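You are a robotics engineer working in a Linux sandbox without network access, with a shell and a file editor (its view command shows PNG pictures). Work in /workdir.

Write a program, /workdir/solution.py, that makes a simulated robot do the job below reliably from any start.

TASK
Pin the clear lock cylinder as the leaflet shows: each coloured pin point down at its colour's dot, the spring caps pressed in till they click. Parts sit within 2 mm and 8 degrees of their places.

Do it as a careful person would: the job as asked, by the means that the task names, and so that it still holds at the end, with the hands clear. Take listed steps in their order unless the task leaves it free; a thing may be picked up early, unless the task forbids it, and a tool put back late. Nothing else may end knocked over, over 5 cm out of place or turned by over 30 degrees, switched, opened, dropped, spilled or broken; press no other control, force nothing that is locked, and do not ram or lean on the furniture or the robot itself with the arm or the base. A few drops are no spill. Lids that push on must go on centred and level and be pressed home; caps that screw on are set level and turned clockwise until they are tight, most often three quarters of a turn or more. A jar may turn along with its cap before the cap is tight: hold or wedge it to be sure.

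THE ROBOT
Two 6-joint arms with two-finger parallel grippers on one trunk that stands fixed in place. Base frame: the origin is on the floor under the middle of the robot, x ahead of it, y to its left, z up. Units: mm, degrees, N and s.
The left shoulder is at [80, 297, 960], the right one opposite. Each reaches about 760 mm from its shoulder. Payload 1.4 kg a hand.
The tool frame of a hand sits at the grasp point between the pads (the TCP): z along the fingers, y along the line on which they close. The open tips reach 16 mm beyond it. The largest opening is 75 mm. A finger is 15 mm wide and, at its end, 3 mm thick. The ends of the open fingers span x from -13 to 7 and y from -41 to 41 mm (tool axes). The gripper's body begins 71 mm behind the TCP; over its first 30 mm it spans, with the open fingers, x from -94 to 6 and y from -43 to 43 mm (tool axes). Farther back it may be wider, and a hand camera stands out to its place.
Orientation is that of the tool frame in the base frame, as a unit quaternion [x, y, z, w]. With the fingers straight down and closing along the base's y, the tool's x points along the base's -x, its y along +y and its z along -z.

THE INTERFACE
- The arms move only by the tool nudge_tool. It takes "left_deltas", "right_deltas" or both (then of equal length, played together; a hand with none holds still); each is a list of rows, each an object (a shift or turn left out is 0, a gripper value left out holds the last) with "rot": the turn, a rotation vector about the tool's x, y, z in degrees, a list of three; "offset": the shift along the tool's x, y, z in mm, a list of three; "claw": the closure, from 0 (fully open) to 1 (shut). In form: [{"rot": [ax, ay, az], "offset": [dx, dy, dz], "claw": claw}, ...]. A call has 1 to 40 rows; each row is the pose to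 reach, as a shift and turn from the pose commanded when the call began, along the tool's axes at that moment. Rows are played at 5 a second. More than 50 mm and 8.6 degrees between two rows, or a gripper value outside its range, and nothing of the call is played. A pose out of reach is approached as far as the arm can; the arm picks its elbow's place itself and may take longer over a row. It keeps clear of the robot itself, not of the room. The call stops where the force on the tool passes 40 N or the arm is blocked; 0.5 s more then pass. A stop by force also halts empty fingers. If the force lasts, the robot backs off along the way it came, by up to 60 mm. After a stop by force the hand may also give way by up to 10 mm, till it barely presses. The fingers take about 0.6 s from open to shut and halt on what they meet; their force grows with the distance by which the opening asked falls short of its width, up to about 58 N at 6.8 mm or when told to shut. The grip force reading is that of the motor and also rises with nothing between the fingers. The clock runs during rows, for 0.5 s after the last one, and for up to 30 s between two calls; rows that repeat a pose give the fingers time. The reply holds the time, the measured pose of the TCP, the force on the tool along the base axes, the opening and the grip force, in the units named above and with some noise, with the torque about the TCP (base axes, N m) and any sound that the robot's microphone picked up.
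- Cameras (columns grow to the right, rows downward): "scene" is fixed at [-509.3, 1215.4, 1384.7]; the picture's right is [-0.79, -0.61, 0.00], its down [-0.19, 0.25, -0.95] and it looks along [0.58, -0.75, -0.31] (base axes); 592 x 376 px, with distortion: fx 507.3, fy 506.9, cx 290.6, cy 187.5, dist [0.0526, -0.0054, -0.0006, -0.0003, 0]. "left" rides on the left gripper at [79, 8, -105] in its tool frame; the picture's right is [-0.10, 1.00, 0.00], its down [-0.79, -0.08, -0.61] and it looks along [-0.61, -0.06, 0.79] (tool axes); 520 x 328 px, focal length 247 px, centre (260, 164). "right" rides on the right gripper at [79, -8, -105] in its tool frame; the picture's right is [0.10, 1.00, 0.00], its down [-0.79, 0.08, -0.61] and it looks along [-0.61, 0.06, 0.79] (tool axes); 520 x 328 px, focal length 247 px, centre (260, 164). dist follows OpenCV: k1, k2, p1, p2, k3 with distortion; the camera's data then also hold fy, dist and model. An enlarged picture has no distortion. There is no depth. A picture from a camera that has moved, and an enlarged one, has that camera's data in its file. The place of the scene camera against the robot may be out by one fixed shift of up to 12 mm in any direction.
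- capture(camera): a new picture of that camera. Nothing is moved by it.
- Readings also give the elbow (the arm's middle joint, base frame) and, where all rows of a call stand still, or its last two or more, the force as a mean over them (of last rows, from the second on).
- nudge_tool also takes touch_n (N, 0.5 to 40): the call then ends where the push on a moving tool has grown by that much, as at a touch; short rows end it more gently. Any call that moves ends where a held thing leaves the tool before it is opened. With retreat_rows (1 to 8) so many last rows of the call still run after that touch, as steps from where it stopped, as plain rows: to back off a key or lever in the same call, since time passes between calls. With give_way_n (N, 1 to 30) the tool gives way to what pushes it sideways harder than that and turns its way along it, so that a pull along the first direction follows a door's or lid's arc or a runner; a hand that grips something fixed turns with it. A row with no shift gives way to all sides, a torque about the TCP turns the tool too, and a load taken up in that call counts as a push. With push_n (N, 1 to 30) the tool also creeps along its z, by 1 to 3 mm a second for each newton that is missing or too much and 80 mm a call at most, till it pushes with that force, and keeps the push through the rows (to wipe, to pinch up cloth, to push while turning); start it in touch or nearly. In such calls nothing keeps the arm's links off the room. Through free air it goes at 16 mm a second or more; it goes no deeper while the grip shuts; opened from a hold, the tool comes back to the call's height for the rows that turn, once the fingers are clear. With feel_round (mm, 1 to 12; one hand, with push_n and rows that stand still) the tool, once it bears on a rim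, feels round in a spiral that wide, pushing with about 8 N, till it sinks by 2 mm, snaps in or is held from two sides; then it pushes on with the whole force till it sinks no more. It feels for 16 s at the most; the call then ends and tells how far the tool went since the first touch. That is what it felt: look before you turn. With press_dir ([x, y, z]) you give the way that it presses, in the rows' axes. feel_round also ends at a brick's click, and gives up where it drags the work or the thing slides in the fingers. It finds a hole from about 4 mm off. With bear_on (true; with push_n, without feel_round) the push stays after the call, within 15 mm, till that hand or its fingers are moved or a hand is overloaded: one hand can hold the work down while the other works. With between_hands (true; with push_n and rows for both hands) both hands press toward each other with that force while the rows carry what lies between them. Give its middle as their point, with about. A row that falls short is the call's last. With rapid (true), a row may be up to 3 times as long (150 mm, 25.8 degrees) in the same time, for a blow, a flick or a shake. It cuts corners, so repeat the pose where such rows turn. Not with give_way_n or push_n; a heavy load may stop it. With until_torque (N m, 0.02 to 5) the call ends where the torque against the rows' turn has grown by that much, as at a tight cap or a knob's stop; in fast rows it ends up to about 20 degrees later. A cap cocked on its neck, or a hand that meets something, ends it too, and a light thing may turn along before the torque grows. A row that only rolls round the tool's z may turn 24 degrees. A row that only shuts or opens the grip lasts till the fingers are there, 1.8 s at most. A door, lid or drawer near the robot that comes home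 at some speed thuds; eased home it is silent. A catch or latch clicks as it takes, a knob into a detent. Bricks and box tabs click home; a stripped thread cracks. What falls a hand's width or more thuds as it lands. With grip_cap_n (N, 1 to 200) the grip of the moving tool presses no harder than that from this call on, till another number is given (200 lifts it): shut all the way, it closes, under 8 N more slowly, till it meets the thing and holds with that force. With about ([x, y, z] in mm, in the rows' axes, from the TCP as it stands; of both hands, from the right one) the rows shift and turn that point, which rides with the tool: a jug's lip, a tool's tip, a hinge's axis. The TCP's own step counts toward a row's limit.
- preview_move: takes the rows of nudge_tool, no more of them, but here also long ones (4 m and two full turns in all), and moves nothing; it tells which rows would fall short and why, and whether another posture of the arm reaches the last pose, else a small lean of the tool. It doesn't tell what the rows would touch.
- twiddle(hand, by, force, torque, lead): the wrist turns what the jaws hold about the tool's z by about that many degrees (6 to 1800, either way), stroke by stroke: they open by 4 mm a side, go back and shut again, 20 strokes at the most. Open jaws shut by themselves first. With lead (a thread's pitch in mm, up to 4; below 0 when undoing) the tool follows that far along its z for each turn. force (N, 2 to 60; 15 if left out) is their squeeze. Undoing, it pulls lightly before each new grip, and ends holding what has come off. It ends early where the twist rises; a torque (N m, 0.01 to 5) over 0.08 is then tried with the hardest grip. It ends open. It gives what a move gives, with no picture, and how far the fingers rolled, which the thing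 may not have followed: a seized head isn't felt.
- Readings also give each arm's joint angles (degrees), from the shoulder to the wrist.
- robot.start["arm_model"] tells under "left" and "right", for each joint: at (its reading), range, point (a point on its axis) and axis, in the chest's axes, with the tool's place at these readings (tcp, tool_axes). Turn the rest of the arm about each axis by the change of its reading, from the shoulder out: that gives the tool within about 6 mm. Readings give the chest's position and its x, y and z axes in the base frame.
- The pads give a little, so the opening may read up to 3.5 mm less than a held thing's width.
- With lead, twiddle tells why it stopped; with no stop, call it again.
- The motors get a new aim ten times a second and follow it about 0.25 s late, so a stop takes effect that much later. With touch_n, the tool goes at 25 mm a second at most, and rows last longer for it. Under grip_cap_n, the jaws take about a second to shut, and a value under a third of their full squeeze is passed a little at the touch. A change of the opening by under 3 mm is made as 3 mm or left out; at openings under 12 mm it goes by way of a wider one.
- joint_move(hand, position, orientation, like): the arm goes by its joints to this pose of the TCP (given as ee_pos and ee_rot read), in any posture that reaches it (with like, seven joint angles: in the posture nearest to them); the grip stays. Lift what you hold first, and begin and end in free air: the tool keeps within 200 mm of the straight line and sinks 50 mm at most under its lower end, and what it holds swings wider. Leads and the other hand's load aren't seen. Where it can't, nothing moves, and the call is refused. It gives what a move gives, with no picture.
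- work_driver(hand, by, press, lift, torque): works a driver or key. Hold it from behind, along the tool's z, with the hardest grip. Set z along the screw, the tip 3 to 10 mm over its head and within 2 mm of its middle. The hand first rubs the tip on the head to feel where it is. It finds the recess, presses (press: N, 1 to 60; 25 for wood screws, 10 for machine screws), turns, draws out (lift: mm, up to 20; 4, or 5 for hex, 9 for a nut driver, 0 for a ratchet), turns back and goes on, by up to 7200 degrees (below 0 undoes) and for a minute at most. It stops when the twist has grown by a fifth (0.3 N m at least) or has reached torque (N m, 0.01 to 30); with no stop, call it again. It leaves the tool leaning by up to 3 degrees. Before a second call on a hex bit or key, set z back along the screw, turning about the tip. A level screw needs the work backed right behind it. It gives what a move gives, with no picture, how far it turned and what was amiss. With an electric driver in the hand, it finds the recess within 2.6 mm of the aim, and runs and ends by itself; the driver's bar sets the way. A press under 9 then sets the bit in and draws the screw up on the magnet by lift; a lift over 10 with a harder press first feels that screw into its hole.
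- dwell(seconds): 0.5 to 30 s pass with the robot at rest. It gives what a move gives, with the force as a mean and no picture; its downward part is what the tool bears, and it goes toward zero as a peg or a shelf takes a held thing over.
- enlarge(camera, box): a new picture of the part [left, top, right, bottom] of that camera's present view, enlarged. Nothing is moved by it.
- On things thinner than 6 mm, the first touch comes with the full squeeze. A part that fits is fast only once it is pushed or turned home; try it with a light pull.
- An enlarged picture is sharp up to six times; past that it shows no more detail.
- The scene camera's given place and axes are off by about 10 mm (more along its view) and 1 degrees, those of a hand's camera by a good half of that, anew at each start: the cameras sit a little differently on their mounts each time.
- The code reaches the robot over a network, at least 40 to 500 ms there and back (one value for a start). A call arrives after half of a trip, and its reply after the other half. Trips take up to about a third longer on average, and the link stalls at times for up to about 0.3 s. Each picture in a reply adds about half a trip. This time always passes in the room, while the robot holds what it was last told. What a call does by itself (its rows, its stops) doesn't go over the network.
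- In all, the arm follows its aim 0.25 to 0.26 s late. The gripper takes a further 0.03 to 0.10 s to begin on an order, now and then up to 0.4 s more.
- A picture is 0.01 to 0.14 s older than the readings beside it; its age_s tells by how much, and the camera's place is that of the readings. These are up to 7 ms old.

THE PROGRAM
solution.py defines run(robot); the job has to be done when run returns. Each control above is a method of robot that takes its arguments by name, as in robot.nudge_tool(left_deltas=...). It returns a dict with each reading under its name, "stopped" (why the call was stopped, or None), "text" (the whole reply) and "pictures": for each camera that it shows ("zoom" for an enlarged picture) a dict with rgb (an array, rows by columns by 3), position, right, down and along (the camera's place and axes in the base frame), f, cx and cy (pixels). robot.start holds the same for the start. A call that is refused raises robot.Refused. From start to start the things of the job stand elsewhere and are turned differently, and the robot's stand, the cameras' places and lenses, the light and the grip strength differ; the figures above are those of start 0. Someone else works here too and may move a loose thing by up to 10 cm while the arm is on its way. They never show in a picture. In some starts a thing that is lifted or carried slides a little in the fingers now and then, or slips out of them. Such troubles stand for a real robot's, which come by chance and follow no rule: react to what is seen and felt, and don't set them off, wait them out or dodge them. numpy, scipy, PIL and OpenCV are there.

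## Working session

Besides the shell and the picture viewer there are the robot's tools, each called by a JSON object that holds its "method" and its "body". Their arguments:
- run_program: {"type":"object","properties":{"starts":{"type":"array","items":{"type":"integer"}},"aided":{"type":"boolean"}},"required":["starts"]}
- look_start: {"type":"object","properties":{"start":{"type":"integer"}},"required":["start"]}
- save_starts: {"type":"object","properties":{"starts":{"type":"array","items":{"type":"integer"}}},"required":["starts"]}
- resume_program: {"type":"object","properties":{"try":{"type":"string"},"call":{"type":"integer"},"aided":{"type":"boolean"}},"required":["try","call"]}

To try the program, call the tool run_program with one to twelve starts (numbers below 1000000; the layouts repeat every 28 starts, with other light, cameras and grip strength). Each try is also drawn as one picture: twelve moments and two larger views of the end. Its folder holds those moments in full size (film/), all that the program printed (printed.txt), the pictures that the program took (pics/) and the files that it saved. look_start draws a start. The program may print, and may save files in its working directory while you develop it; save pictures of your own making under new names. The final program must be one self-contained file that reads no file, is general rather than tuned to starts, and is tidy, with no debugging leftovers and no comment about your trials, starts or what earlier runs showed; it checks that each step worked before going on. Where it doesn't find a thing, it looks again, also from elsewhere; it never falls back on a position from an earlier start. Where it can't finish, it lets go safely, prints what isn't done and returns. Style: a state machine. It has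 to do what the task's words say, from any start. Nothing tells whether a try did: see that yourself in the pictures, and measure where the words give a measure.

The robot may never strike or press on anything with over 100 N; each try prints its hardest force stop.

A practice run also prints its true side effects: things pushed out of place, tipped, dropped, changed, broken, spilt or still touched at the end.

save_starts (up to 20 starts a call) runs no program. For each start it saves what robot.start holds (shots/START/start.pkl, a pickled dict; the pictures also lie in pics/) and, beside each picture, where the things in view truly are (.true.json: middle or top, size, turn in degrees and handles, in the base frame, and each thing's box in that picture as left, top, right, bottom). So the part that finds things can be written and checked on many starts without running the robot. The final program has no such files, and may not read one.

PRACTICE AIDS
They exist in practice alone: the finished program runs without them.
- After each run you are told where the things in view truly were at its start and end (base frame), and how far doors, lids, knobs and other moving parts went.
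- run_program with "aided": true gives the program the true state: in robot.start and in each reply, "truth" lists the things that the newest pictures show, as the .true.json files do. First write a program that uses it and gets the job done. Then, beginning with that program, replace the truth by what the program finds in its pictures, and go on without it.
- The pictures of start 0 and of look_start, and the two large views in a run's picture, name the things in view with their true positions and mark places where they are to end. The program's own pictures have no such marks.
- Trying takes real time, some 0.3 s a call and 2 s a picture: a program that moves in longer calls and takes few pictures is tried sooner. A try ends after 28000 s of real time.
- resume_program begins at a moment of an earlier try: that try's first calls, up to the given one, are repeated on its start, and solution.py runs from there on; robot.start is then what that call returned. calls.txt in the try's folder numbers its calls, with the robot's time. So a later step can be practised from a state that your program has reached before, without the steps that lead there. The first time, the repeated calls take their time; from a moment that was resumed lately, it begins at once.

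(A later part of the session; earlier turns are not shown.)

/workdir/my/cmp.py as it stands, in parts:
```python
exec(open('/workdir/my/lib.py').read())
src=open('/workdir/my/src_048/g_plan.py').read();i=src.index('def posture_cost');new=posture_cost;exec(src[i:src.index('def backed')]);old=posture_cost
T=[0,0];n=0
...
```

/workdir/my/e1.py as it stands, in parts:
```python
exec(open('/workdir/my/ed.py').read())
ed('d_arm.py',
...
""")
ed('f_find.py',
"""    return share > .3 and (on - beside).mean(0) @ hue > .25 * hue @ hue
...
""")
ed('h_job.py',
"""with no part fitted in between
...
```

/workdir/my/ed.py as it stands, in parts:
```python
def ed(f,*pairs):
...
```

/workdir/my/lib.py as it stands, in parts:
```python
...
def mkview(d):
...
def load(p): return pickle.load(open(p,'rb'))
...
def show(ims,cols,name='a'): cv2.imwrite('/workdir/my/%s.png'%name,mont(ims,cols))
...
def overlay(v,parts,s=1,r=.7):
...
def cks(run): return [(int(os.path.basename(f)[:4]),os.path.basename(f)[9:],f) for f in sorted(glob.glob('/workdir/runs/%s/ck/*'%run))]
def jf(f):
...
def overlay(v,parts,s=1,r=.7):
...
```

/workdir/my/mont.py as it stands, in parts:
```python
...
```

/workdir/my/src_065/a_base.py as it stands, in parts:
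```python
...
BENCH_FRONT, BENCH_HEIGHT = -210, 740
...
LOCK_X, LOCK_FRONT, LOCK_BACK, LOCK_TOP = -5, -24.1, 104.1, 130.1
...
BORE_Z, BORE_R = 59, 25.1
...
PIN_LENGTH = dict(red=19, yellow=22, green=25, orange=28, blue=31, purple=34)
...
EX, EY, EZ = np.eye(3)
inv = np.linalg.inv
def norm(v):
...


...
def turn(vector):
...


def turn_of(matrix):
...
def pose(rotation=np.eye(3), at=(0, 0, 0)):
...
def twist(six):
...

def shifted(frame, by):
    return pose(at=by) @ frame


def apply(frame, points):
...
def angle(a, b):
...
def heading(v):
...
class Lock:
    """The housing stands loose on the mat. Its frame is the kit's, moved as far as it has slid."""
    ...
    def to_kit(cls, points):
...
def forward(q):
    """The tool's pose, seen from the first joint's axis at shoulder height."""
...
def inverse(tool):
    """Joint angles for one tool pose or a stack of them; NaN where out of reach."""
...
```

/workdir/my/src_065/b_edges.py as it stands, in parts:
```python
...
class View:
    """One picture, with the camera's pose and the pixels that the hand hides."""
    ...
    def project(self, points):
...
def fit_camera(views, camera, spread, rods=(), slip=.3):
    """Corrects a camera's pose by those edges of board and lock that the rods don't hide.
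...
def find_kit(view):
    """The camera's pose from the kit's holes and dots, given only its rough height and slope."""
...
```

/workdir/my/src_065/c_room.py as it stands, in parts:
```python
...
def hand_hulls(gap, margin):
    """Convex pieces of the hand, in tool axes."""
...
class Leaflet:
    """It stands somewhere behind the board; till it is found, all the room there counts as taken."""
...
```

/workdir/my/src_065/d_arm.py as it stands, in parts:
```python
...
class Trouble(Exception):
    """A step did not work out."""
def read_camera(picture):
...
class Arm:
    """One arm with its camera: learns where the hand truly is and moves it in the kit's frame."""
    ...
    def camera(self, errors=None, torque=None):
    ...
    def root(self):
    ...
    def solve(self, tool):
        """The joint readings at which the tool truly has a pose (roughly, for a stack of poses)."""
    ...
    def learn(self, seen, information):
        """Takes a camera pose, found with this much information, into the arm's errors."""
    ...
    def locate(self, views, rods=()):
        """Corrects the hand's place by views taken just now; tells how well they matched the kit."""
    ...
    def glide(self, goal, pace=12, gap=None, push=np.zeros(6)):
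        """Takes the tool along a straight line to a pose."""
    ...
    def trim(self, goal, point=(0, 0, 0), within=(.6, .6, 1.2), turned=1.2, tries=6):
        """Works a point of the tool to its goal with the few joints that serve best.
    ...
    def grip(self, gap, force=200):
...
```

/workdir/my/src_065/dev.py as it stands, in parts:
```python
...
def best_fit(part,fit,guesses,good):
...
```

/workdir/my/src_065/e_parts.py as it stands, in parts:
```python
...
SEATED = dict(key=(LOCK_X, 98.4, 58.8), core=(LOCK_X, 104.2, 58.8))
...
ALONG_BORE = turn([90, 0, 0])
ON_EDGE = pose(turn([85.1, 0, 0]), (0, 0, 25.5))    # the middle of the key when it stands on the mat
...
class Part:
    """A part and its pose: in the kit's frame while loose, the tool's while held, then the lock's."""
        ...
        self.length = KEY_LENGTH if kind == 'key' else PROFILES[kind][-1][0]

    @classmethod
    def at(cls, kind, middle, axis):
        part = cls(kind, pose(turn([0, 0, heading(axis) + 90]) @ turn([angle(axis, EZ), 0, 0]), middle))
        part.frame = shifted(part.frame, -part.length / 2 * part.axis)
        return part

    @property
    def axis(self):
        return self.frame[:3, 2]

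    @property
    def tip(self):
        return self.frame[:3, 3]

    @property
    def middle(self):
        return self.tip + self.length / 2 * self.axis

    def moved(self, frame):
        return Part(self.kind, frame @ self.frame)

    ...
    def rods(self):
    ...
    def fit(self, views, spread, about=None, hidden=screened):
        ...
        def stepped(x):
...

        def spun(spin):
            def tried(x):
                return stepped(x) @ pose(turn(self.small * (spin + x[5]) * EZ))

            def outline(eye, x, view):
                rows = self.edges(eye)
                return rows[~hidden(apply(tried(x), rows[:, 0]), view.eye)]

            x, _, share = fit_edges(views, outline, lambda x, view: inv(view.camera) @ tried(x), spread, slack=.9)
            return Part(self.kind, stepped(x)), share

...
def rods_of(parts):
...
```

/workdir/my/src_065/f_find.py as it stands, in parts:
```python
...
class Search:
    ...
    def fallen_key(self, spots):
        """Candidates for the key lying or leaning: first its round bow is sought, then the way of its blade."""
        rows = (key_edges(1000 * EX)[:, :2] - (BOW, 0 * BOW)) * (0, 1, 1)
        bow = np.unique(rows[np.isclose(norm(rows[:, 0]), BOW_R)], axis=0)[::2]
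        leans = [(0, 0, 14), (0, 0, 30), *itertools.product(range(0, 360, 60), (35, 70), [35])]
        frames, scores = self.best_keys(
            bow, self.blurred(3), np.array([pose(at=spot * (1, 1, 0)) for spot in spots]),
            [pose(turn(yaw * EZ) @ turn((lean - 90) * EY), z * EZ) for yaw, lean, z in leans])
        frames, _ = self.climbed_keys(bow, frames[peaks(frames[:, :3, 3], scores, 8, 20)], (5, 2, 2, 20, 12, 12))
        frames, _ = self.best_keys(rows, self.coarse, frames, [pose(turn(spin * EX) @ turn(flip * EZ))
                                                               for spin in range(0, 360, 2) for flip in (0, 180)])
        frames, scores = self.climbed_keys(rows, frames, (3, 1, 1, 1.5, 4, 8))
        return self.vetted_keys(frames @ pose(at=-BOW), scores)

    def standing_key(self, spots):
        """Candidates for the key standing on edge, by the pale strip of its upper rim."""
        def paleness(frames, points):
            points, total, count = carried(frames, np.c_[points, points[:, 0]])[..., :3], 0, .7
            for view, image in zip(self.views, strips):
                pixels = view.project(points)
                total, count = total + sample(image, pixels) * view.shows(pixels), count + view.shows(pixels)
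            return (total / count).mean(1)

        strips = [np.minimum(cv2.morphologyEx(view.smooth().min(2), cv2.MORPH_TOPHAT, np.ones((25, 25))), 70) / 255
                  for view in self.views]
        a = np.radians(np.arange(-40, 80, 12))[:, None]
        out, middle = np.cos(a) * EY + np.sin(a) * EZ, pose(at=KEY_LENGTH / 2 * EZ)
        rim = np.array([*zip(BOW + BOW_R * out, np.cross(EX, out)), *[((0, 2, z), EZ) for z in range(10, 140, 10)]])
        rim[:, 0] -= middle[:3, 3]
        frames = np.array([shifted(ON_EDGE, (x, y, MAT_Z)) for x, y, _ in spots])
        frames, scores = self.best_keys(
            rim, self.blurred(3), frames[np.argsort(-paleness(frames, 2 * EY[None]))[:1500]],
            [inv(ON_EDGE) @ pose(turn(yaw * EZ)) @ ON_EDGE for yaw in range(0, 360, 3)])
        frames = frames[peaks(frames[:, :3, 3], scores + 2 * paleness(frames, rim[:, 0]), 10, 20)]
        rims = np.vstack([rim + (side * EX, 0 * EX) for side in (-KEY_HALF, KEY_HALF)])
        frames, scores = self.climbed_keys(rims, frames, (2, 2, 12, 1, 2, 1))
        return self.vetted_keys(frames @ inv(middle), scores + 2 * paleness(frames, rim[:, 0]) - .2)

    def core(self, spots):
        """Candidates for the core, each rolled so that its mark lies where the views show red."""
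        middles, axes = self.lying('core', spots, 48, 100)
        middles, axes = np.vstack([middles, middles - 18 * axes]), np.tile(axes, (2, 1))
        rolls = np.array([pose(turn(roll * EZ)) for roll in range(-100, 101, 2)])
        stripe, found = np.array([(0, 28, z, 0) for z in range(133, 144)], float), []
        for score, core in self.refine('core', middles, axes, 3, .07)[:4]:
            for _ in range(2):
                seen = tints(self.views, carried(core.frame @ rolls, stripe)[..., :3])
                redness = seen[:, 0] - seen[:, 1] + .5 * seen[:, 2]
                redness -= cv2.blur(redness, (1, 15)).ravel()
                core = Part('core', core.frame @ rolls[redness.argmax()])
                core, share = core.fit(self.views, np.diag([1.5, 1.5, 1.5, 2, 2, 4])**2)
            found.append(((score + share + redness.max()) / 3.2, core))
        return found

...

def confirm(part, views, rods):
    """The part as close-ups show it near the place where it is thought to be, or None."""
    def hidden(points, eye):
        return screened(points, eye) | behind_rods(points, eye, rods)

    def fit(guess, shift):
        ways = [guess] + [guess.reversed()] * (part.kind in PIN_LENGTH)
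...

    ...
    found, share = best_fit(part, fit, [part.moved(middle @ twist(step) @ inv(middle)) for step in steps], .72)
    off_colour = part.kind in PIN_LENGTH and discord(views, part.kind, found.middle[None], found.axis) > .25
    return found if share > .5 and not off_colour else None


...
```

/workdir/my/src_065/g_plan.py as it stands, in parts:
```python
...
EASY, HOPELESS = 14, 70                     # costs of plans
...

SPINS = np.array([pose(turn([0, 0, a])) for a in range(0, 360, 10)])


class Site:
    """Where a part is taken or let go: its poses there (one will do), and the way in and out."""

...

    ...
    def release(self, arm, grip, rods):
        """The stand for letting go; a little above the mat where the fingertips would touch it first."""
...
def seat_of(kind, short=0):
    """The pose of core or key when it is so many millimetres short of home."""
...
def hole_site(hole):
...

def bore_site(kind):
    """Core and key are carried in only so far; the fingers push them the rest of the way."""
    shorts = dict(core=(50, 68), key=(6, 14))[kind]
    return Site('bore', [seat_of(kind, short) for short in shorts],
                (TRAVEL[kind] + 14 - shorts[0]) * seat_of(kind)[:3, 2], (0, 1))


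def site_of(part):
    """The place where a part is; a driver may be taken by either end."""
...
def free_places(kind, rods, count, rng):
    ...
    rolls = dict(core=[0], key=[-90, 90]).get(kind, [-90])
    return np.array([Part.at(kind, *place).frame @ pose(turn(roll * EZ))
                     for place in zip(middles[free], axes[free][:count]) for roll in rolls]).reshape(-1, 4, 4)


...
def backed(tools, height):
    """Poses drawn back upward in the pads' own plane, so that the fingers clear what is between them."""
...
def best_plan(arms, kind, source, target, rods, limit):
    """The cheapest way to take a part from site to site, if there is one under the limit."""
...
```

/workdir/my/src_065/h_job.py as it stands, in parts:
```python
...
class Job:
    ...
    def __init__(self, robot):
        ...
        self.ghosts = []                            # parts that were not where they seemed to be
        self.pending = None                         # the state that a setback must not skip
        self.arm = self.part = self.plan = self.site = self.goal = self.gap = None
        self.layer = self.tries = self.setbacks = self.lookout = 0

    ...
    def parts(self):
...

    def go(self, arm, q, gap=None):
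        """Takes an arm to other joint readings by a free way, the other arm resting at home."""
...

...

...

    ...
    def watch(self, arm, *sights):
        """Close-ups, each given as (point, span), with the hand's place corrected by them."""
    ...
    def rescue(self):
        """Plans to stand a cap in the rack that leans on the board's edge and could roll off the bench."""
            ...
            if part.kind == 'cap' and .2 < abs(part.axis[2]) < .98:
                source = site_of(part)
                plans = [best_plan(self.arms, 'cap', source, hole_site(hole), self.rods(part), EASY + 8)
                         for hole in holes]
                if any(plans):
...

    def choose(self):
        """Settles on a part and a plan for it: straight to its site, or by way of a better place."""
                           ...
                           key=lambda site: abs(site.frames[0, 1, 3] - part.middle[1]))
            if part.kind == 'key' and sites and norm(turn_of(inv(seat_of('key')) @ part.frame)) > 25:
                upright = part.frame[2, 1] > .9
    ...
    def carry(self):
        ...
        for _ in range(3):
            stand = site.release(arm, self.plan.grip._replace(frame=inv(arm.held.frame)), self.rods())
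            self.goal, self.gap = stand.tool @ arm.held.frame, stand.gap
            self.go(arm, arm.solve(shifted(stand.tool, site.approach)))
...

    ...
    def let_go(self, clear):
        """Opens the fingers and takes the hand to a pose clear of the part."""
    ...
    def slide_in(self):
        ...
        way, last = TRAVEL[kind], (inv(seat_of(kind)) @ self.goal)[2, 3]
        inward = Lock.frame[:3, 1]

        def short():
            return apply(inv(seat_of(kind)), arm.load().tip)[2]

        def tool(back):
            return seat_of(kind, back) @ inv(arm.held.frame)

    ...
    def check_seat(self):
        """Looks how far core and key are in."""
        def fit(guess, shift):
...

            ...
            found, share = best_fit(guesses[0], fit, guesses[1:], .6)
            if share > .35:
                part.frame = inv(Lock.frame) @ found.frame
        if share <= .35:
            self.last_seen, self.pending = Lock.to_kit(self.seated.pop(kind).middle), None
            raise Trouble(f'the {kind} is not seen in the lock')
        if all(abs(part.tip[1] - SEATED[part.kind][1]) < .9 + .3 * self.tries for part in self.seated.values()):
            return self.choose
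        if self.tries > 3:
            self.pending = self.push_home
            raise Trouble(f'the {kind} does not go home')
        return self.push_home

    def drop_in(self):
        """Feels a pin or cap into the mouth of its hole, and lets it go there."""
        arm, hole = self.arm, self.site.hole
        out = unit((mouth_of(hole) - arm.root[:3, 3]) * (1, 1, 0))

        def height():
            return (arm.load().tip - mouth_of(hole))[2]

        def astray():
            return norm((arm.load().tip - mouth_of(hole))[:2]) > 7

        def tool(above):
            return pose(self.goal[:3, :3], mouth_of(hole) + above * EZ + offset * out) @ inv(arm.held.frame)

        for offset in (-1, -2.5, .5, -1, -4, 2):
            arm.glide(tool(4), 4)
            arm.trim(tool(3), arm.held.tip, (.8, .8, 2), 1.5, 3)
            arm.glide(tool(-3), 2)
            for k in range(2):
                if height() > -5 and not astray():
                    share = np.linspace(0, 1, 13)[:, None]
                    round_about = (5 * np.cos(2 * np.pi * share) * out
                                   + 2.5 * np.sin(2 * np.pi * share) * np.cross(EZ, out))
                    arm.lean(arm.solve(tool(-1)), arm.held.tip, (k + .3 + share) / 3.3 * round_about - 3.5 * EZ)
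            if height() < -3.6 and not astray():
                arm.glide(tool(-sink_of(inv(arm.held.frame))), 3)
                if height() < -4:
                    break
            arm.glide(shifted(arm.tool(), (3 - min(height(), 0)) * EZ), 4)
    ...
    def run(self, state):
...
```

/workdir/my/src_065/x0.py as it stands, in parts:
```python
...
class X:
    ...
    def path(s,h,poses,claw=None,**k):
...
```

```bash
cd /workdir; export OMP_NUM_THREADS=1 OPENBLAS_NUM_THREADS=1; nproc; for d in runs/0[3-6]*; do n=$(ls $d/pics 2>/dev/null | wc -l); [ $n -gt 300 ] && echo -n "$(basename $d) "; done; echo; cat > my/rl2.py <<'EOF'
exec(open('/workdir/my/lib.py').read())
cv2.setNumThreads(1)
st=load('/workdir/shots/0/start.pkl');rb=type('R',(),dict(start=st))
def setq(a,d):
    tool=read_camera(d)@inv(a.mount); q=inverse(inv(a.shoulder)@tool); moved=q-a.q
    a.way=np.clip(a.way+moved*(np.abs(moved)>.04)/.15,-1,1)
    keep=np.ones(len(a.errors)); keep[a.REST]=np.exp(-.003-np.abs(moved)/3-np.abs(moved).max()/20)
    a.errors=a.errors*keep; a.spread=a.spread*np.outer(keep,keep)+np.diag((1-keep**2)*a.DOUBT**2)
    a.q=a.aim=q; a.lag=np.zeros(6)
def vw(a,d): return View(d,None if a.in_kit is None else a.camera(),[apply(inv(a.lens),h) for h in hand_hulls(0,3)])
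def one(run):
    Lock.frame=pose();A={n:Arm(rb,n) for n in('left','right')};cnt=dict(left=0,right=0)
    F=sorted(glob.glob(run+'/pics/*.png'),key=lambda f:int(os.path.basename(f).split('_')[0]))[3:]
    def pic(f):
        d=json.load(open(f[:-3]+'json')); d['rgb']=cv2.imread(f)[:,:,::-1].copy(); return d
    for i,f in enumerate(F[:-2]):
        name=f.split('_')[-1][:-4]
        if name not in A: continue
        a=A[name];d=pic(f);setq(a,d);v=vw(a,d);cnt[name]+=1
        if a.in_kit is None:
            v.camera=shifted(a.shoulder@forward(a.q)@a.mount,-BENCH_HEIGHT*EZ);cam=find_kit(v)
            if cam is not None:
                a.in_kit=shifted(a.shoulder,cam[:3,3]-v.eye-BENCH_HEIGHT*EZ)
                x,inf,*_=fit_camera([v],cam,np.diag([1,1,1,.2,.2,.2])**2);a.learn(cam@twist(x),inf)
            continue
        if cnt[name]<=8 and 'zoom' not in F[i+1] or cnt[name]==8: a.locate([v]);continue
        if 'zoom' in F[i+1] and 'zoom' not in F[i+2]:
            z=vw(a,pic(F[i+1]));front=np.array([LOCK_X,LOCK_FRONT-20,BORE_Z])
            if norm(z.project(front)-z.size/2)<110 and angle(front-z.eye,(1,.8,-1))<20:
                a.locate([v,z],Part('core',seat_of('core')).rods())
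                return run,z.__dict__,Lock.frame
from multiprocessing import Pool
runs=[d for d in sorted(glob.glob('/workdir/runs/0[3-6]*_start*')) if len(glob.glob(d+'/pics/*.png'))>150]
def safe(r):
    try: return one(r)
    except Exception as e: print(r,e)
with Pool(min(4,os.cpu_count())) as p: C=[c for c in p.map(safe,runs) if c]
print(len(runs),len(C));pickle.dump(C,open('/workdir/my/seat2.pkl','wb'))
EOF
timeout 560 python3 my/rl2.py
```

```text
1
049_start2025 051_start2025 052_start3024 052_start3025 052_start3026 052_start3027 052_start3028 052_start3029 052_start3030 052_start3031 052_start3032 052_start3033 052_start3034 052_start3035 057_start2025 065_start3036 065_start3037 065_start3038 065_start3039 065_start3040 065_start3041 065_start3042 065_start3043 065_start3044 065_start3045 065_start3046 065_start3047 
27 25
```

```bash
cd /workdir; export OMP_NUM_THREADS=1 OPENBLAS_NUM_THREADS=1; cat > my/rl3.py <<'EOF'
exec(open('/workdir/my/lib.py').read())
def roll(p): return turn_of(ALONG_BORE.T@Lock.frame[:3,:3].T@p.frame[:3,:3])[2]
ims=[]
for run,V,Lock.frame in load('/workdir/my/seat2.pkl'):
    V=[mkview(V)]
    def fit(guess, shift): return guess.fit(V, np.diag([.3, .5, 2 * shift, .1, .1, 3])**2)
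    g=[Part('core',seat_of('core',m)) for m in(0,*range(-8,72,8))]
    c,s0=best_fit(g[0],fit,g[1:],.6)
    F=[Part('core',c.frame@s).fit(V,np.diag([.3,.3,.3,.05,.05,4])**2) for s in SPINS];s=np.array([x[1] for x in F]);r=np.array([roll(x[0]) for x in F]);k=s.argmax()
    o=abs(r-r[k])>8
    print(run[-13:],'first %.2f %.1f y %.1f'%(s0,roll(c),c.tip[1]),'best %.2f roll %.1f y %.1f'%(s[k],r[k],F[k][0].tip[1]),'other %.2f at %.0f'%(s[o].max(),r[o][s[o].argmax()]),'median %.2f'%np.median(s))
    ims.append(cv2.resize(overlay(V[0],[F[k][0]],1),None,fx=.6,fy=.6,interpolation=cv2.INTER_AREA))
show(ims,5)
EOF
python3 my/rl3.py
```

```text
049_start2025 first 0.74 -0.0 y 104.2 best 0.75 roll -0.0 y 104.2 other 0.57 at 180 median 0.46
052_start3024 first 0.81 -0.3 y 104.3 best 0.82 roll -0.4 y 104.3 other 0.61 at -180 median 0.46
052_start3025 first 0.77 -0.2 y 104.3 best 0.77 roll -0.1 y 104.3 other 0.58 at -179 median 0.45
052_start3026 first 0.78 -0.0 y 104.3 best 0.79 roll 0.1 y 104.4 other 0.59 at -180 median 0.46
052_start3027 first 0.67 -0.2 y 104.2 best 0.67 roll -0.4 y 104.2 other 0.53 at -29 median 0.42
052_start3028 first 0.78 -0.3 y 104.4 best 0.78 roll -0.4 y 104.4 other 0.59 at -179 median 0.47
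052_start3029 first 0.79 -0.4 y 104.4 best 0.79 roll -0.4 y 104.4 other 0.59 at 179 median 0.47
052_start3030 first 0.83 -0.6 y 104.3 best 0.84 roll -0.5 y 104.4 other 0.65 at 179 median 0.51
052_start3031 first 0.83 -0.3 y 104.2 best 0.83 roll -0.5 y 104.3 other 0.66 at 179 median 0.50
052_start3032 first 0.82 -0.6 y 104.2 best 0.82 roll -0.6 y 104.2 other 0.64 at -180 median 0.52
052_start3033 first 0.79 0.0 y 104.3 best 0.80 roll -0.0 y 104.3 other 0.62 at 180 median 0.48
052_start3034 first 0.79 -0.1 y 104.5 best 0.80 roll -0.2 y 104.5 other 0.62 at 180 median 0.50
052_start3035 first 0.85 -0.0 y 104.3 best 0.86 roll -0.0 y 104.3 other 0.68 at 180 median 0.54
065_start3036 first 0.75 -0.2 y 104.2 best 0.75 roll -0.2 y 104.3 other 0.54 at -179 median 0.41
065_start3037 first 0.85 -0.0 y 104.3 best 0.84 roll -0.1 y 104.3 other 0.66 at -179 median 0.51
065_start3038 first 0.75 -0.5 y 104.4 best 0.74 roll -0.6 y 104.5 other 0.53 at 177 median 0.42
065_start3039 first 0.82 -0.4 y 104.4 best 0.82 roll -0.5 y 104.5 other 0.62 at -179 median 0.50
065_start3040 first 0.82 -0.3 y 104.4 best 0.85 roll -0.4 y 104.4 other 0.65 at -179 median 0.51
065_start3041 first 0.83 -0.1 y 104.3 best 0.84 roll -0.2 y 104.3 other 0.65 at -177 median 0.52
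065_start3042 first 0.71 -0.2 y 104.4 best 0.71 roll -0.3 y 104.5 other 0.53 at -180 median 0.42
065_start3043 first 0.83 -0.5 y 104.4 best 0.83 roll -0.5 y 104.4 other 0.63 at -180 median 0.51
065_start3044 first 0.75 -0.1 y 104.4 best 0.77 roll -0.1 y 104.5 other 0.60 at -178 median 0.49
065_start3045 first 0.43 1.0 y 105.5 best 0.45 roll 0.9 y 105.5 other 0.34 at -175 median 0.26
065_start3046 first 0.65 -22.7 y 104.5 best 0.66 roll -22.7 y 104.5 other 0.55 at 157 median 0.42
065_start3047 first 0.80 -0.4 y 104.4 best 0.80 roll -0.5 y 104.4 other 0.61 at 179 median 0.48
```

View /workdir/my/a.png

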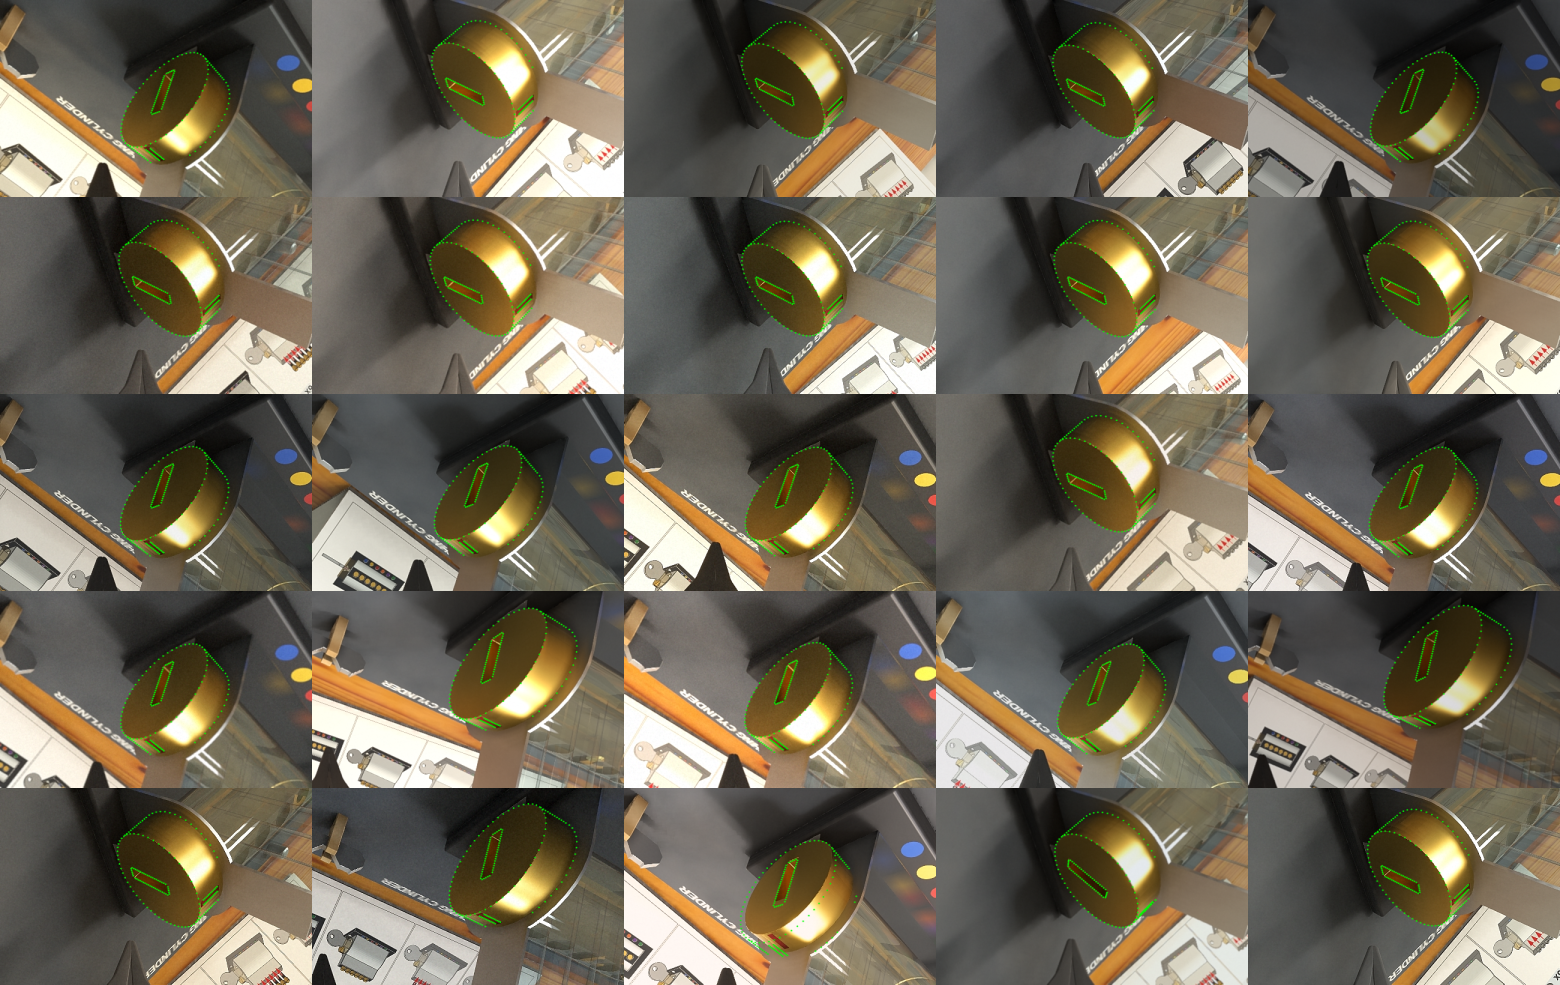

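```bash
cd /workdir; export OMP_NUM_THREADS=1 OPENBLAS_NUM_THREADS=1; grep -h -A4 '== check_seat' runs/0[3-6]*/out.txt | grep 'fit.* key(' | sed 's/.*key(//' | awk -F'[][]' '{print $2}' | awk '{printf "%.0f\n",$2}' | sort -n | uniq -c | tr '\n' ';'; echo; cat > my/tw.py <<'EOF'
exec(open('/workdir/my/lib.py').read())
seen={}
for d in sorted(glob.glob('/workdir/runs/0[3-6]*/ck'))[::-1]:
    run=d.split('/')[-2];lay=int(run.split('start')[1])%28
    if lay in seen: continue
    for n,name,f in cks(run):
        if name=='check_seat':
            j=jf(f)
            if list(j.seated)==['core']: seen[lay]=f
            break
pickle.dump(seen,open('/workdir/my/seats.pkl','wb'))
for lay,f in sorted(seen.items()):
    j=jf(f);Leaflet.frame=pose(at=(206,32,0));o=[]
    for roll,stroke in((10,-10),(-25,25),(30,-30),(-40,40),(40,-40)):
        t=time.time();core=Part('core',seat_of('core')@pose(turn(roll*EZ)))
        p=best_plan(j.arms,'core',site_of(core),site_of(Part('core',core.frame@pose(turn(stroke*EZ)))),rods_of(j.loose),HOPELESS)
        o.append('None' if p is None else '%s %.0f z%.0f %s'%(p.arm.name[0],p.cost,apply(p.grip.frame,(-3,0,2))[2],p.pick.tool[:3,2].round(1)))
    print(lay,j.arms[1].root[:2,3].round(),' | '.join(o),'%.1fs'%(time.time()-t))
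EOF
python3 my/tw.py
```

```text
      4 -1;     74 -0;      1 0;
0 [-440. -304.] r 10 z144 [ 0.2  0.5 -0.9] | r 13 z144 [-0.1  0.6 -0.8] | r 13 z144 [ 0.3  0.6 -0.7] | r 15 z144 [-0.1  0.6 -0.8] | r 13 z144 [ 0.5  0.6 -0.6] 0.4s
1 [-535. -252.] r 13 z144 [ 0.2  0.6 -0.7] | r 15 z144 [ 0.2  0.6 -0.7] | r 14 z144 [ 0.5  0.6 -0.6] | None | r 18 z144 [ 0.6  0.6 -0.5] 0.3s
2 [-472. -346.] r 12 z144 [ 0.2  0.6 -0.7] | r 14 z144 [-0.   0.6 -0.8] | r 13 z144 [ 0.5  0.6 -0.6] | r 14 z144 [-0.   0.6 -0.8] | r 12 z144 [ 0.5  0.6 -0.6] 0.3s
3 [-502. -150.] r 13 z144 [ 0.2  0.5 -0.9] | r 17 z144 [-0.   0.6 -0.8] | r 16 z144 [ 0.4  0.6 -0.7] | r 18 z144 [-0.   0.6 -0.8] | r 16 z144 [ 0.5  0.6 -0.6] 0.4s
4 [-435. -154.] r 13 z144 [ 0.2  0.5 -0.9] | r 16 z144 [-0.1  0.6 -0.8] | r 16 z144 [ 0.3  0.6 -0.7] | r 18 z144 [-0.1  0.6 -0.8] | r 16 z144 [ 0.5  0.6 -0.6] 0.4s
5 [-444. -298.] r 11 z144 [ 0.1  0.5 -0.9] | r 13 z144 [-0.1  0.6 -0.8] | r 13 z144 [ 0.5  0.6 -0.6] | r 15 z144 [-0.   0.6 -0.8] | r 13 z144 [ 0.5  0.6 -0.6] 0.4s
6 [-417. -204.] r 12 z144 [ 0.2  0.5 -0.9] | r 15 z144 [-0.2  0.6 -0.7] | r 15 z144 [ 0.3  0.6 -0.7] | r 16 z144 [-0.2  0.6 -0.7] | r 15 z144 [ 0.5  0.6 -0.6] 0.4s
7 [-445. -148.] r 13 z144 [ 0.2  0.5 -0.9] | r 16 z144 [-0.1  0.6 -0.8] | r 16 z144 [ 0.3  0.6 -0.7] | r 18 z144 [-0.1  0.6 -0.8] | r 16 z144 [ 0.5  0.6 -0.6] 0.4s
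8 [-441. -199.] r 12 z144 [ 0.2  0.5 -0.9] | r 15 z144 [-0.1  0.6 -0.8] | r 15 z144 [ 0.3  0.6 -0.7] | r 17 z144 [-0.1  0.6 -0.8] | r 15 z144 [ 0.5  0.6 -0.6] 0.4s
9 [-421. -302.] r 10 z144 [ 0.1  0.5 -0.9] | r 13 z144 [-0.1  0.6 -0.8] | r 13 z144 [ 0.5  0.6 -0.6] | r 15 z144 [-0.2  0.6 -0.7] | r 13 z144 [ 0.5  0.6 -0.6] 0.4s
10 [-454. -347.] r 10 z144 [ 0.2  0.5 -0.9] | r 14 z144 [-0.   0.6 -0.8] | r 12 z144 [ 0.5  0.6 -0.6] | r 14 z144 [ 0.   0.6 -0.8] | r 12 z144 [ 0.5  0.6 -0.6] 0.4s
11 [-473. -207.] r 12 z144 [ 0.1  0.5 -0.9] | r 15 z144 [-0.1  0.6 -0.8] | r 15 z144 [ 0.3  0.6 -0.7] | r 17 z144 [-0.1  0.6 -0.8] | r 15 z144 [ 0.5  0.6 -0.6] 0.4s
12 [-396. -301.] r 10 z144 [ 0.2  0.5 -0.9] | r 13 z144 [-0.1  0.6 -0.8] | r 13 z144 [ 0.5  0.6 -0.6] | r 15 z144 [-0.2  0.6 -0.7] | r 13 z144 [ 0.5  0.6 -0.6] 0.5s
13 [-431. -203.] r 11 z144 [ 0.2  0.5 -0.9] | r 14 z144 [-0.1  0.6 -0.8] | r 14 z144 [ 0.3  0.6 -0.7] | r 15 z144 [-0.2  0.6 -0.7] | r 14 z144 [ 0.5  0.6 -0.6] 0.4s
14 [-375. -298.] r 10 z144 [ 0.1  0.5 -0.9] | r 13 z144 [-0.1  0.6 -0.8] | r 12 z144 [ 0.5  0.6 -0.6] | r 14 z144 [-0.2  0.6 -0.7] | r 12 z144 [ 0.5  0.6 -0.6] 0.5s
15 [-545. -203.] r 15 z144 [ 0.2  0.6 -0.7] | r 17 z144 [ 0.2  0.6 -0.7] | r 16 z144 [ 0.5  0.6 -0.6] | None | r 20 z144 [ 0.6  0.6 -0.5] 0.3s
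16 [-444. -249.] r 11 z144 [ 0.2  0.5 -0.9] | r 14 z144 [-0.1  0.6 -0.8] | r 14 z144 [ 0.3  0.6 -0.7] | r 15 z144 [-0.1  0.6 -0.8] | r 13 z144 [ 0.5  0.6 -0.6] 0.4s
17 [-438. -298.] r 11 z144 [ 0.2  0.5 -0.9] | r 13 z144 [-0.1  0.6 -0.8] | r 13 z144 [ 0.5  0.6 -0.6] | r 15 z144 [-0.   0.6 -0.8] | r 13 z144 [ 0.5  0.6 -0.6] 0.4s
18 [-403. -199.] r 12 z144 [ 0.2  0.5 -0.9] | r 15 z144 [-0.2  0.6 -0.7] | r 15 z144 [ 0.3  0.6 -0.7] | r 16 z144 [-0.2  0.6 -0.7] | r 15 z144 [ 0.5  0.6 -0.6] 0.4s
19 [-529. -204.] r 13 z144 [ 0.2  0.6 -0.7] | r 16 z144 [ 0.1  0.6 -0.8] | r 15 z144 [ 0.5  0.6 -0.6] | r 21 z144 [-0.   0.8 -0.6] | r 19 z144 [ 0.4  0.8 -0.5] 0.3s
20 [-536. -203.] r 14 z144 [ 0.2  0.6 -0.7] | r 17 z144 [ 0.1  0.6 -0.8] | r 15 z144 [ 0.5  0.6 -0.6] | None | r 20 z144 [ 0.6  0.6 -0.5] 0.3s
21 [-426. -299.] r 11 z144 [ 0.2  0.5 -0.9] | r 13 z144 [-0.1  0.6 -0.8] | r 13 z144 [ 0.5  0.6 -0.6] | r 15 z144 [-0.2  0.6 -0.7] | r 13 z144 [ 0.5  0.6 -0.6] 0.3s
22 [-455. -148.] r 13 z144 [ 0.2  0.5 -0.9] | r 17 z144 [-0.1  0.6 -0.8] | r 16 z144 [ 0.3  0.6 -0.7] | r 18 z144 [-0.1  0.6 -0.8] | r 16 z144 [ 0.5  0.6 -0.6] 0.3s
23 [-542. -297.] r 15 z144 [ 0.3  0.6 -0.7] | r 16 z144 [ 0.2  0.6 -0.7] | r 16 z144 [ 0.4  0.8 -0.5] | None | r 20 z144 [ 0.5  0.8 -0.4] 0.3s
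24 [-494. -248.] r 12 z144 [ 0.1  0.5 -0.9] | r 15 z144 [-0.   0.6 -0.8] | r 14 z144 [ 0.4  0.6 -0.7] | r 16 z144 [-0.   0.6 -0.8] | r 14 z144 [ 0.5  0.6 -0.6] 0.3s
25 [-494. -306.] r 12 z144 [ 0.2  0.6 -0.7] | r 15 z144 [ 0.1  0.6 -0.8] | r 13 z144 [ 0.5  0.6 -0.6] | r 15 z144 [-0.   0.6 -0.8] | r 13 z144 [ 0.5  0.6 -0.6] 0.3s
26 [-506. -151.] r 13 z144 [ 0.2  0.5 -0.9] | r 17 z144 [-0.   0.6 -0.8] | r 16 z144 [ 0.4  0.6 -0.7] | r 18 z144 [ 0.   0.6 -0.8] | r 16 z144 [ 0.5  0.6 -0.6] 0.3s
27 [-559. -250.] r 15 z144 [ 0.3  0.6 -0.7] | r 16 z144 [ 0.2  0.6 -0.7] | r 18 z144 [ 0.6  0.6 -0.5] | None | r 22 z144 [ 0.5  0.8 -0.4] 0.3s
```

```bash
cd /workdir; export OMP_NUM_THREADS=1 OPENBLAS_NUM_THREADS=1; python3 - <<'EOF'
exec(open('/workdir/my/ed.py').read())
ed('g_plan.py',
"""SPINS = np.array([pose(turn([0, 0, a])) for a in range(0, 360, 10)])


class Site:""","class Site:",
'''def bore_site(kind):
    """Core and key are carried in only so far; the fingers push them the rest of the way."""
    shorts = dict(core=(50, 68), key=(6, 14))[kind]
    return Site('bore', [seat_of(kind, short) for short in shorts],''',
'''def bore_site(kind, roll=0):
    """Core and key are carried in only so far; the fingers push them the rest of the way."""
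    shorts = dict(core=(50, 68), key=(6, 14))[kind]
    return Site('bore', [seat_of(kind, short) @ spin(roll) for short in shorts],''',
'''    return np.array([Part.at(kind, *place).frame @ pose(turn(roll * EZ))
''','''    return np.array([Part.at(kind, *place).frame @ spin(roll)
''')
ed('a_base.py',
'''def shifted(frame, by):''','''def spin(degrees):
    return pose(turn(degrees * EZ))


SPINS = np.array([spin(degrees) for degrees in range(0, 360, 10)])


def shifted(frame, by):''')
ed('e_parts.py',
'''    def moved(self, frame):''','''    @property
    def roll(self):
        """How far a lying part is turned about its axis from upright."""
        return heading(self.frame[2, 1::-1])

    def moved(self, frame):''',
'''        def spun(spin):
            def tried(x):
                return stepped(x) @ pose(turn(self.small * (spin + x[5]) * EZ))
''','''        def spun(start):
            def tried(x):
                return stepped(x) @ spin(self.small * (start + x[5]))
''')
ed('f_find.py',
'''[pose(turn(spin * EX) @ turn(flip * EZ))
                                                               for spin in range(0, 360, 2) for flip in (0, 180)])''',
'''[pose(turn(way * EX)) @ spin(flip)
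                                                               for way in range(0, 360, 2) for flip in (0, 180)])''',
"[inv(ON_EDGE) @ pose(turn(yaw * EZ)) @ ON_EDGE for","[inv(ON_EDGE) @ spin(yaw) @ ON_EDGE for",
"np.array([pose(turn(roll * EZ)) for roll in range(-100, 101, 2)])","np.array([spin(roll) for roll in range(-100, 101, 2)])",
'''def confirm(part, views, rods):''','''def rolled(core, views, hidden=screened):
    """The core, turned about its axis if the views clearly show its keyway and mark elsewhere."""
    fits = [Part('core', frame).fit(views, np.diag([.3, .3, .3, .05, .05, 4])**2, hidden=hidden)
            for frame in core.frame @ SPINS]
    best, share = max(fits, key=lambda fit: fit[1])
    return best if share > fits[0][1] + .05 else core


def confirm(part, views, rods):''',
'''    off_colour = part.kind in PIN_LENGTH and discord''','''    if part.kind == 'core':
        found = rolled(found, views, hidden)
    off_colour = part.kind in PIN_LENGTH and discord''')
ed('h_job.py',
"""        self.pending = None                         # the state that a setback must not skip
""","""        self.pending = None                         # the state that a setback must not skip
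        self.roll = np.inf                          # how far the keyway was last seen from upright
""",
'''    def go(self, arm, q, gap=None):''','''    def berth(self):
        """A margin round the core while it is loose, as it rolls at a touch."""
        return [(part.middle, part.axis, 85, 40) for part in self.loose if part.kind == 'core']

    def go(self, arm, q, gap=None):''',
'''                source = site_of(part)
                plans = [best_plan(self.arms, 'cap', source, hole_site(hole), self.rods(part), EASY + 8)
                         for hole in holes]''','''                source, rods = site_of(part), self.rods(part) + self.berth()
                plans = [best_plan(self.arms, 'cap', source, hole_site(hole), rods, EASY + 8) for hole in holes]''',
'''            if part.kind == 'key' and sites and norm(''','''            if part.kind == 'core' and sites and abs(part.roll) > 30:
                sites = [bore_site('core', part.roll)]
            if part.kind == 'key' and sites and norm(''',
'''            stand = site.release(arm, self.plan.grip._replace(frame=inv(arm.held.frame)), self.rods())
''','''            grip = self.plan.grip._replace(frame=inv(arm.held.frame))
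            stand = site.release(arm, grip, self.rods() + self.berth())
''',
'''        inward = Lock.frame[:3, 1]

        def short():''','''        inward, roll = Lock.frame[:3, 1], Part(kind, self.goal).roll

        def short():''',
"return seat_of(kind, back) @ inv(arm.held.frame)","return seat_of(kind, back) @ spin(roll) @ inv(arm.held.frame)",
'"""Looks how far core and key are in."""','"""Looks how far core and key are in, and whether the keyway stands upright."""',
('''            if share > .35:
                part.frame = inv(Lock.frame) @ found.frame''','''    def drop_in(self):'''),
'''            if share > .35:
                part.frame = inv(Lock.frame) @ (rolled(found, views) if kind == 'core' else found).frame
        if share <= .35:
            self.last_seen, self.pending = Lock.to_kit(self.seated.pop(kind).middle), None
            raise Trouble(f'the {kind} is not seen in the lock')
        if any(abs(part.tip[1] - SEATED[part.kind][1]) > .9 + .3 * self.tries for part in self.seated.values()):
            if self.tries > 3:
                self.pending = self.push_home
                raise Trouble(f'the {kind} does not go home')
            return self.push_home
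        before, self.roll = self.roll, last.roll
        if abs(self.roll) < 4:
            return self.choose
        if abs(self.roll) > abs(before) - 2:
            self.pending = self.straighten
            raise Trouble(f'the {kind} sits askew')
        return self.straighten

    def straighten(self):
        """Takes the seated core by its collar and turns it upright, or a stroke toward that."""
        self.pending = self.check_seat
        core, upright = (Part('core', seat_of('core') @ spin(roll)) for roll in (np.clip(self.roll, -25, 25), 0))
        others = rods_of(part for part in self.parts() if part.kind != 'core')
        plan = best_plan(self.arms, 'core', site_of(core), site_of(upright), others, HOPELESS)
        if plan is None:
            raise Trouble('no hand can turn the core')
        arm, self.gap = plan.arm, plan.pick.gap
        self.go(arm, arm.solve(backed(plan.pick.tool, 45)), self.gap)
        self.watch(arm)
        arm.glide(backed(plan.pick.tool, 30), 6)
        arm.trim(backed(plan.pick.tool, 30), 9 * EZ, (1.5, 1.5, 4), 3, 3)
        arm.glide(plan.pick.tool, 6)
        arm.trim(plan.pick.tool, 9 * EZ, (1, 1, 1), 2, 3)
        arm.grip(0)
        if abs(arm.gap - plan.grip.width) < 5:
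            arm.glide(upright.frame @ inv(core.frame) @ arm.tool(), 6)
        self.let_go(backed(arm.tool(), 45))
        return self.check_seat

''')
EOF
grep -n 'spin\b' src/[a-h]_*.py | grep -v 'spin(' ; grep -n 'pose(turn([a-z(]* *\* EZ))' src/[a-h]_*.py
cat > my/tb.py <<'EOF'
exec(open('/workdir/my/lib.py').read())
print([round(Part('core',seat_of('core')@spin(r)).roll) for r in(-100,-20,0,30,170)],Part('key',seat_of('key')).roll)
seen={}
for d in sorted(glob.glob('/workdir/runs/0[3-6]*/ck'))[::-1]:
    run=d.split('/')[-2];lay=int(run.split('start')[1])%28
    if lay in seen: continue
    for n,name,f in cks(run):
        if name in('rescue',):
            seen[lay]=f;break
for lay,f in sorted(seen.items()):
    o=[]
    for b in(0,1):
        j=jf(f);Leaflet.frame=pose(at=(206,32,0));j.roll=np.inf
        if not b: j.berth=lambda:[]
        r=j.rescue();o.append('%s %d %.1f'%(j.plan.arm.name,j.plan.site.hole,j.plan.cost) if r==j.approach else '-')
    core=[p for p in j.loose if p.kind=='core'][0];f0=core.frame@spin(-core.roll);c=[]
    for roll in(-29,29,60,180):
        core.frame=f0@spin(roll);t=time.time()
        try: j.choose();c.append('%s %.0f'%(j.plan.site.name,j.plan.cost))
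        except Trouble as e: c.append(str(e));j.loose.append(core)
    print(lay,o,c)
EOF
python3 my/tb.py
```

```text
src/a_base.py:80:    return pose(turn(degrees * EZ))
[-100, -20, 0, 30, 170] 0.0Traceback (most recent call last):
  File "/workdir/my/tb.py", line 16, in <module>
    core=[p for p in j.loose if p.kind=='core'][0];f0=core.frame@spin(-core.roll);c=[]
         ~~~~~~~~~~~~~~~~~~~~~~~~~~~~~~~~~~~~~~^^^
IndexError: list index out of range
```

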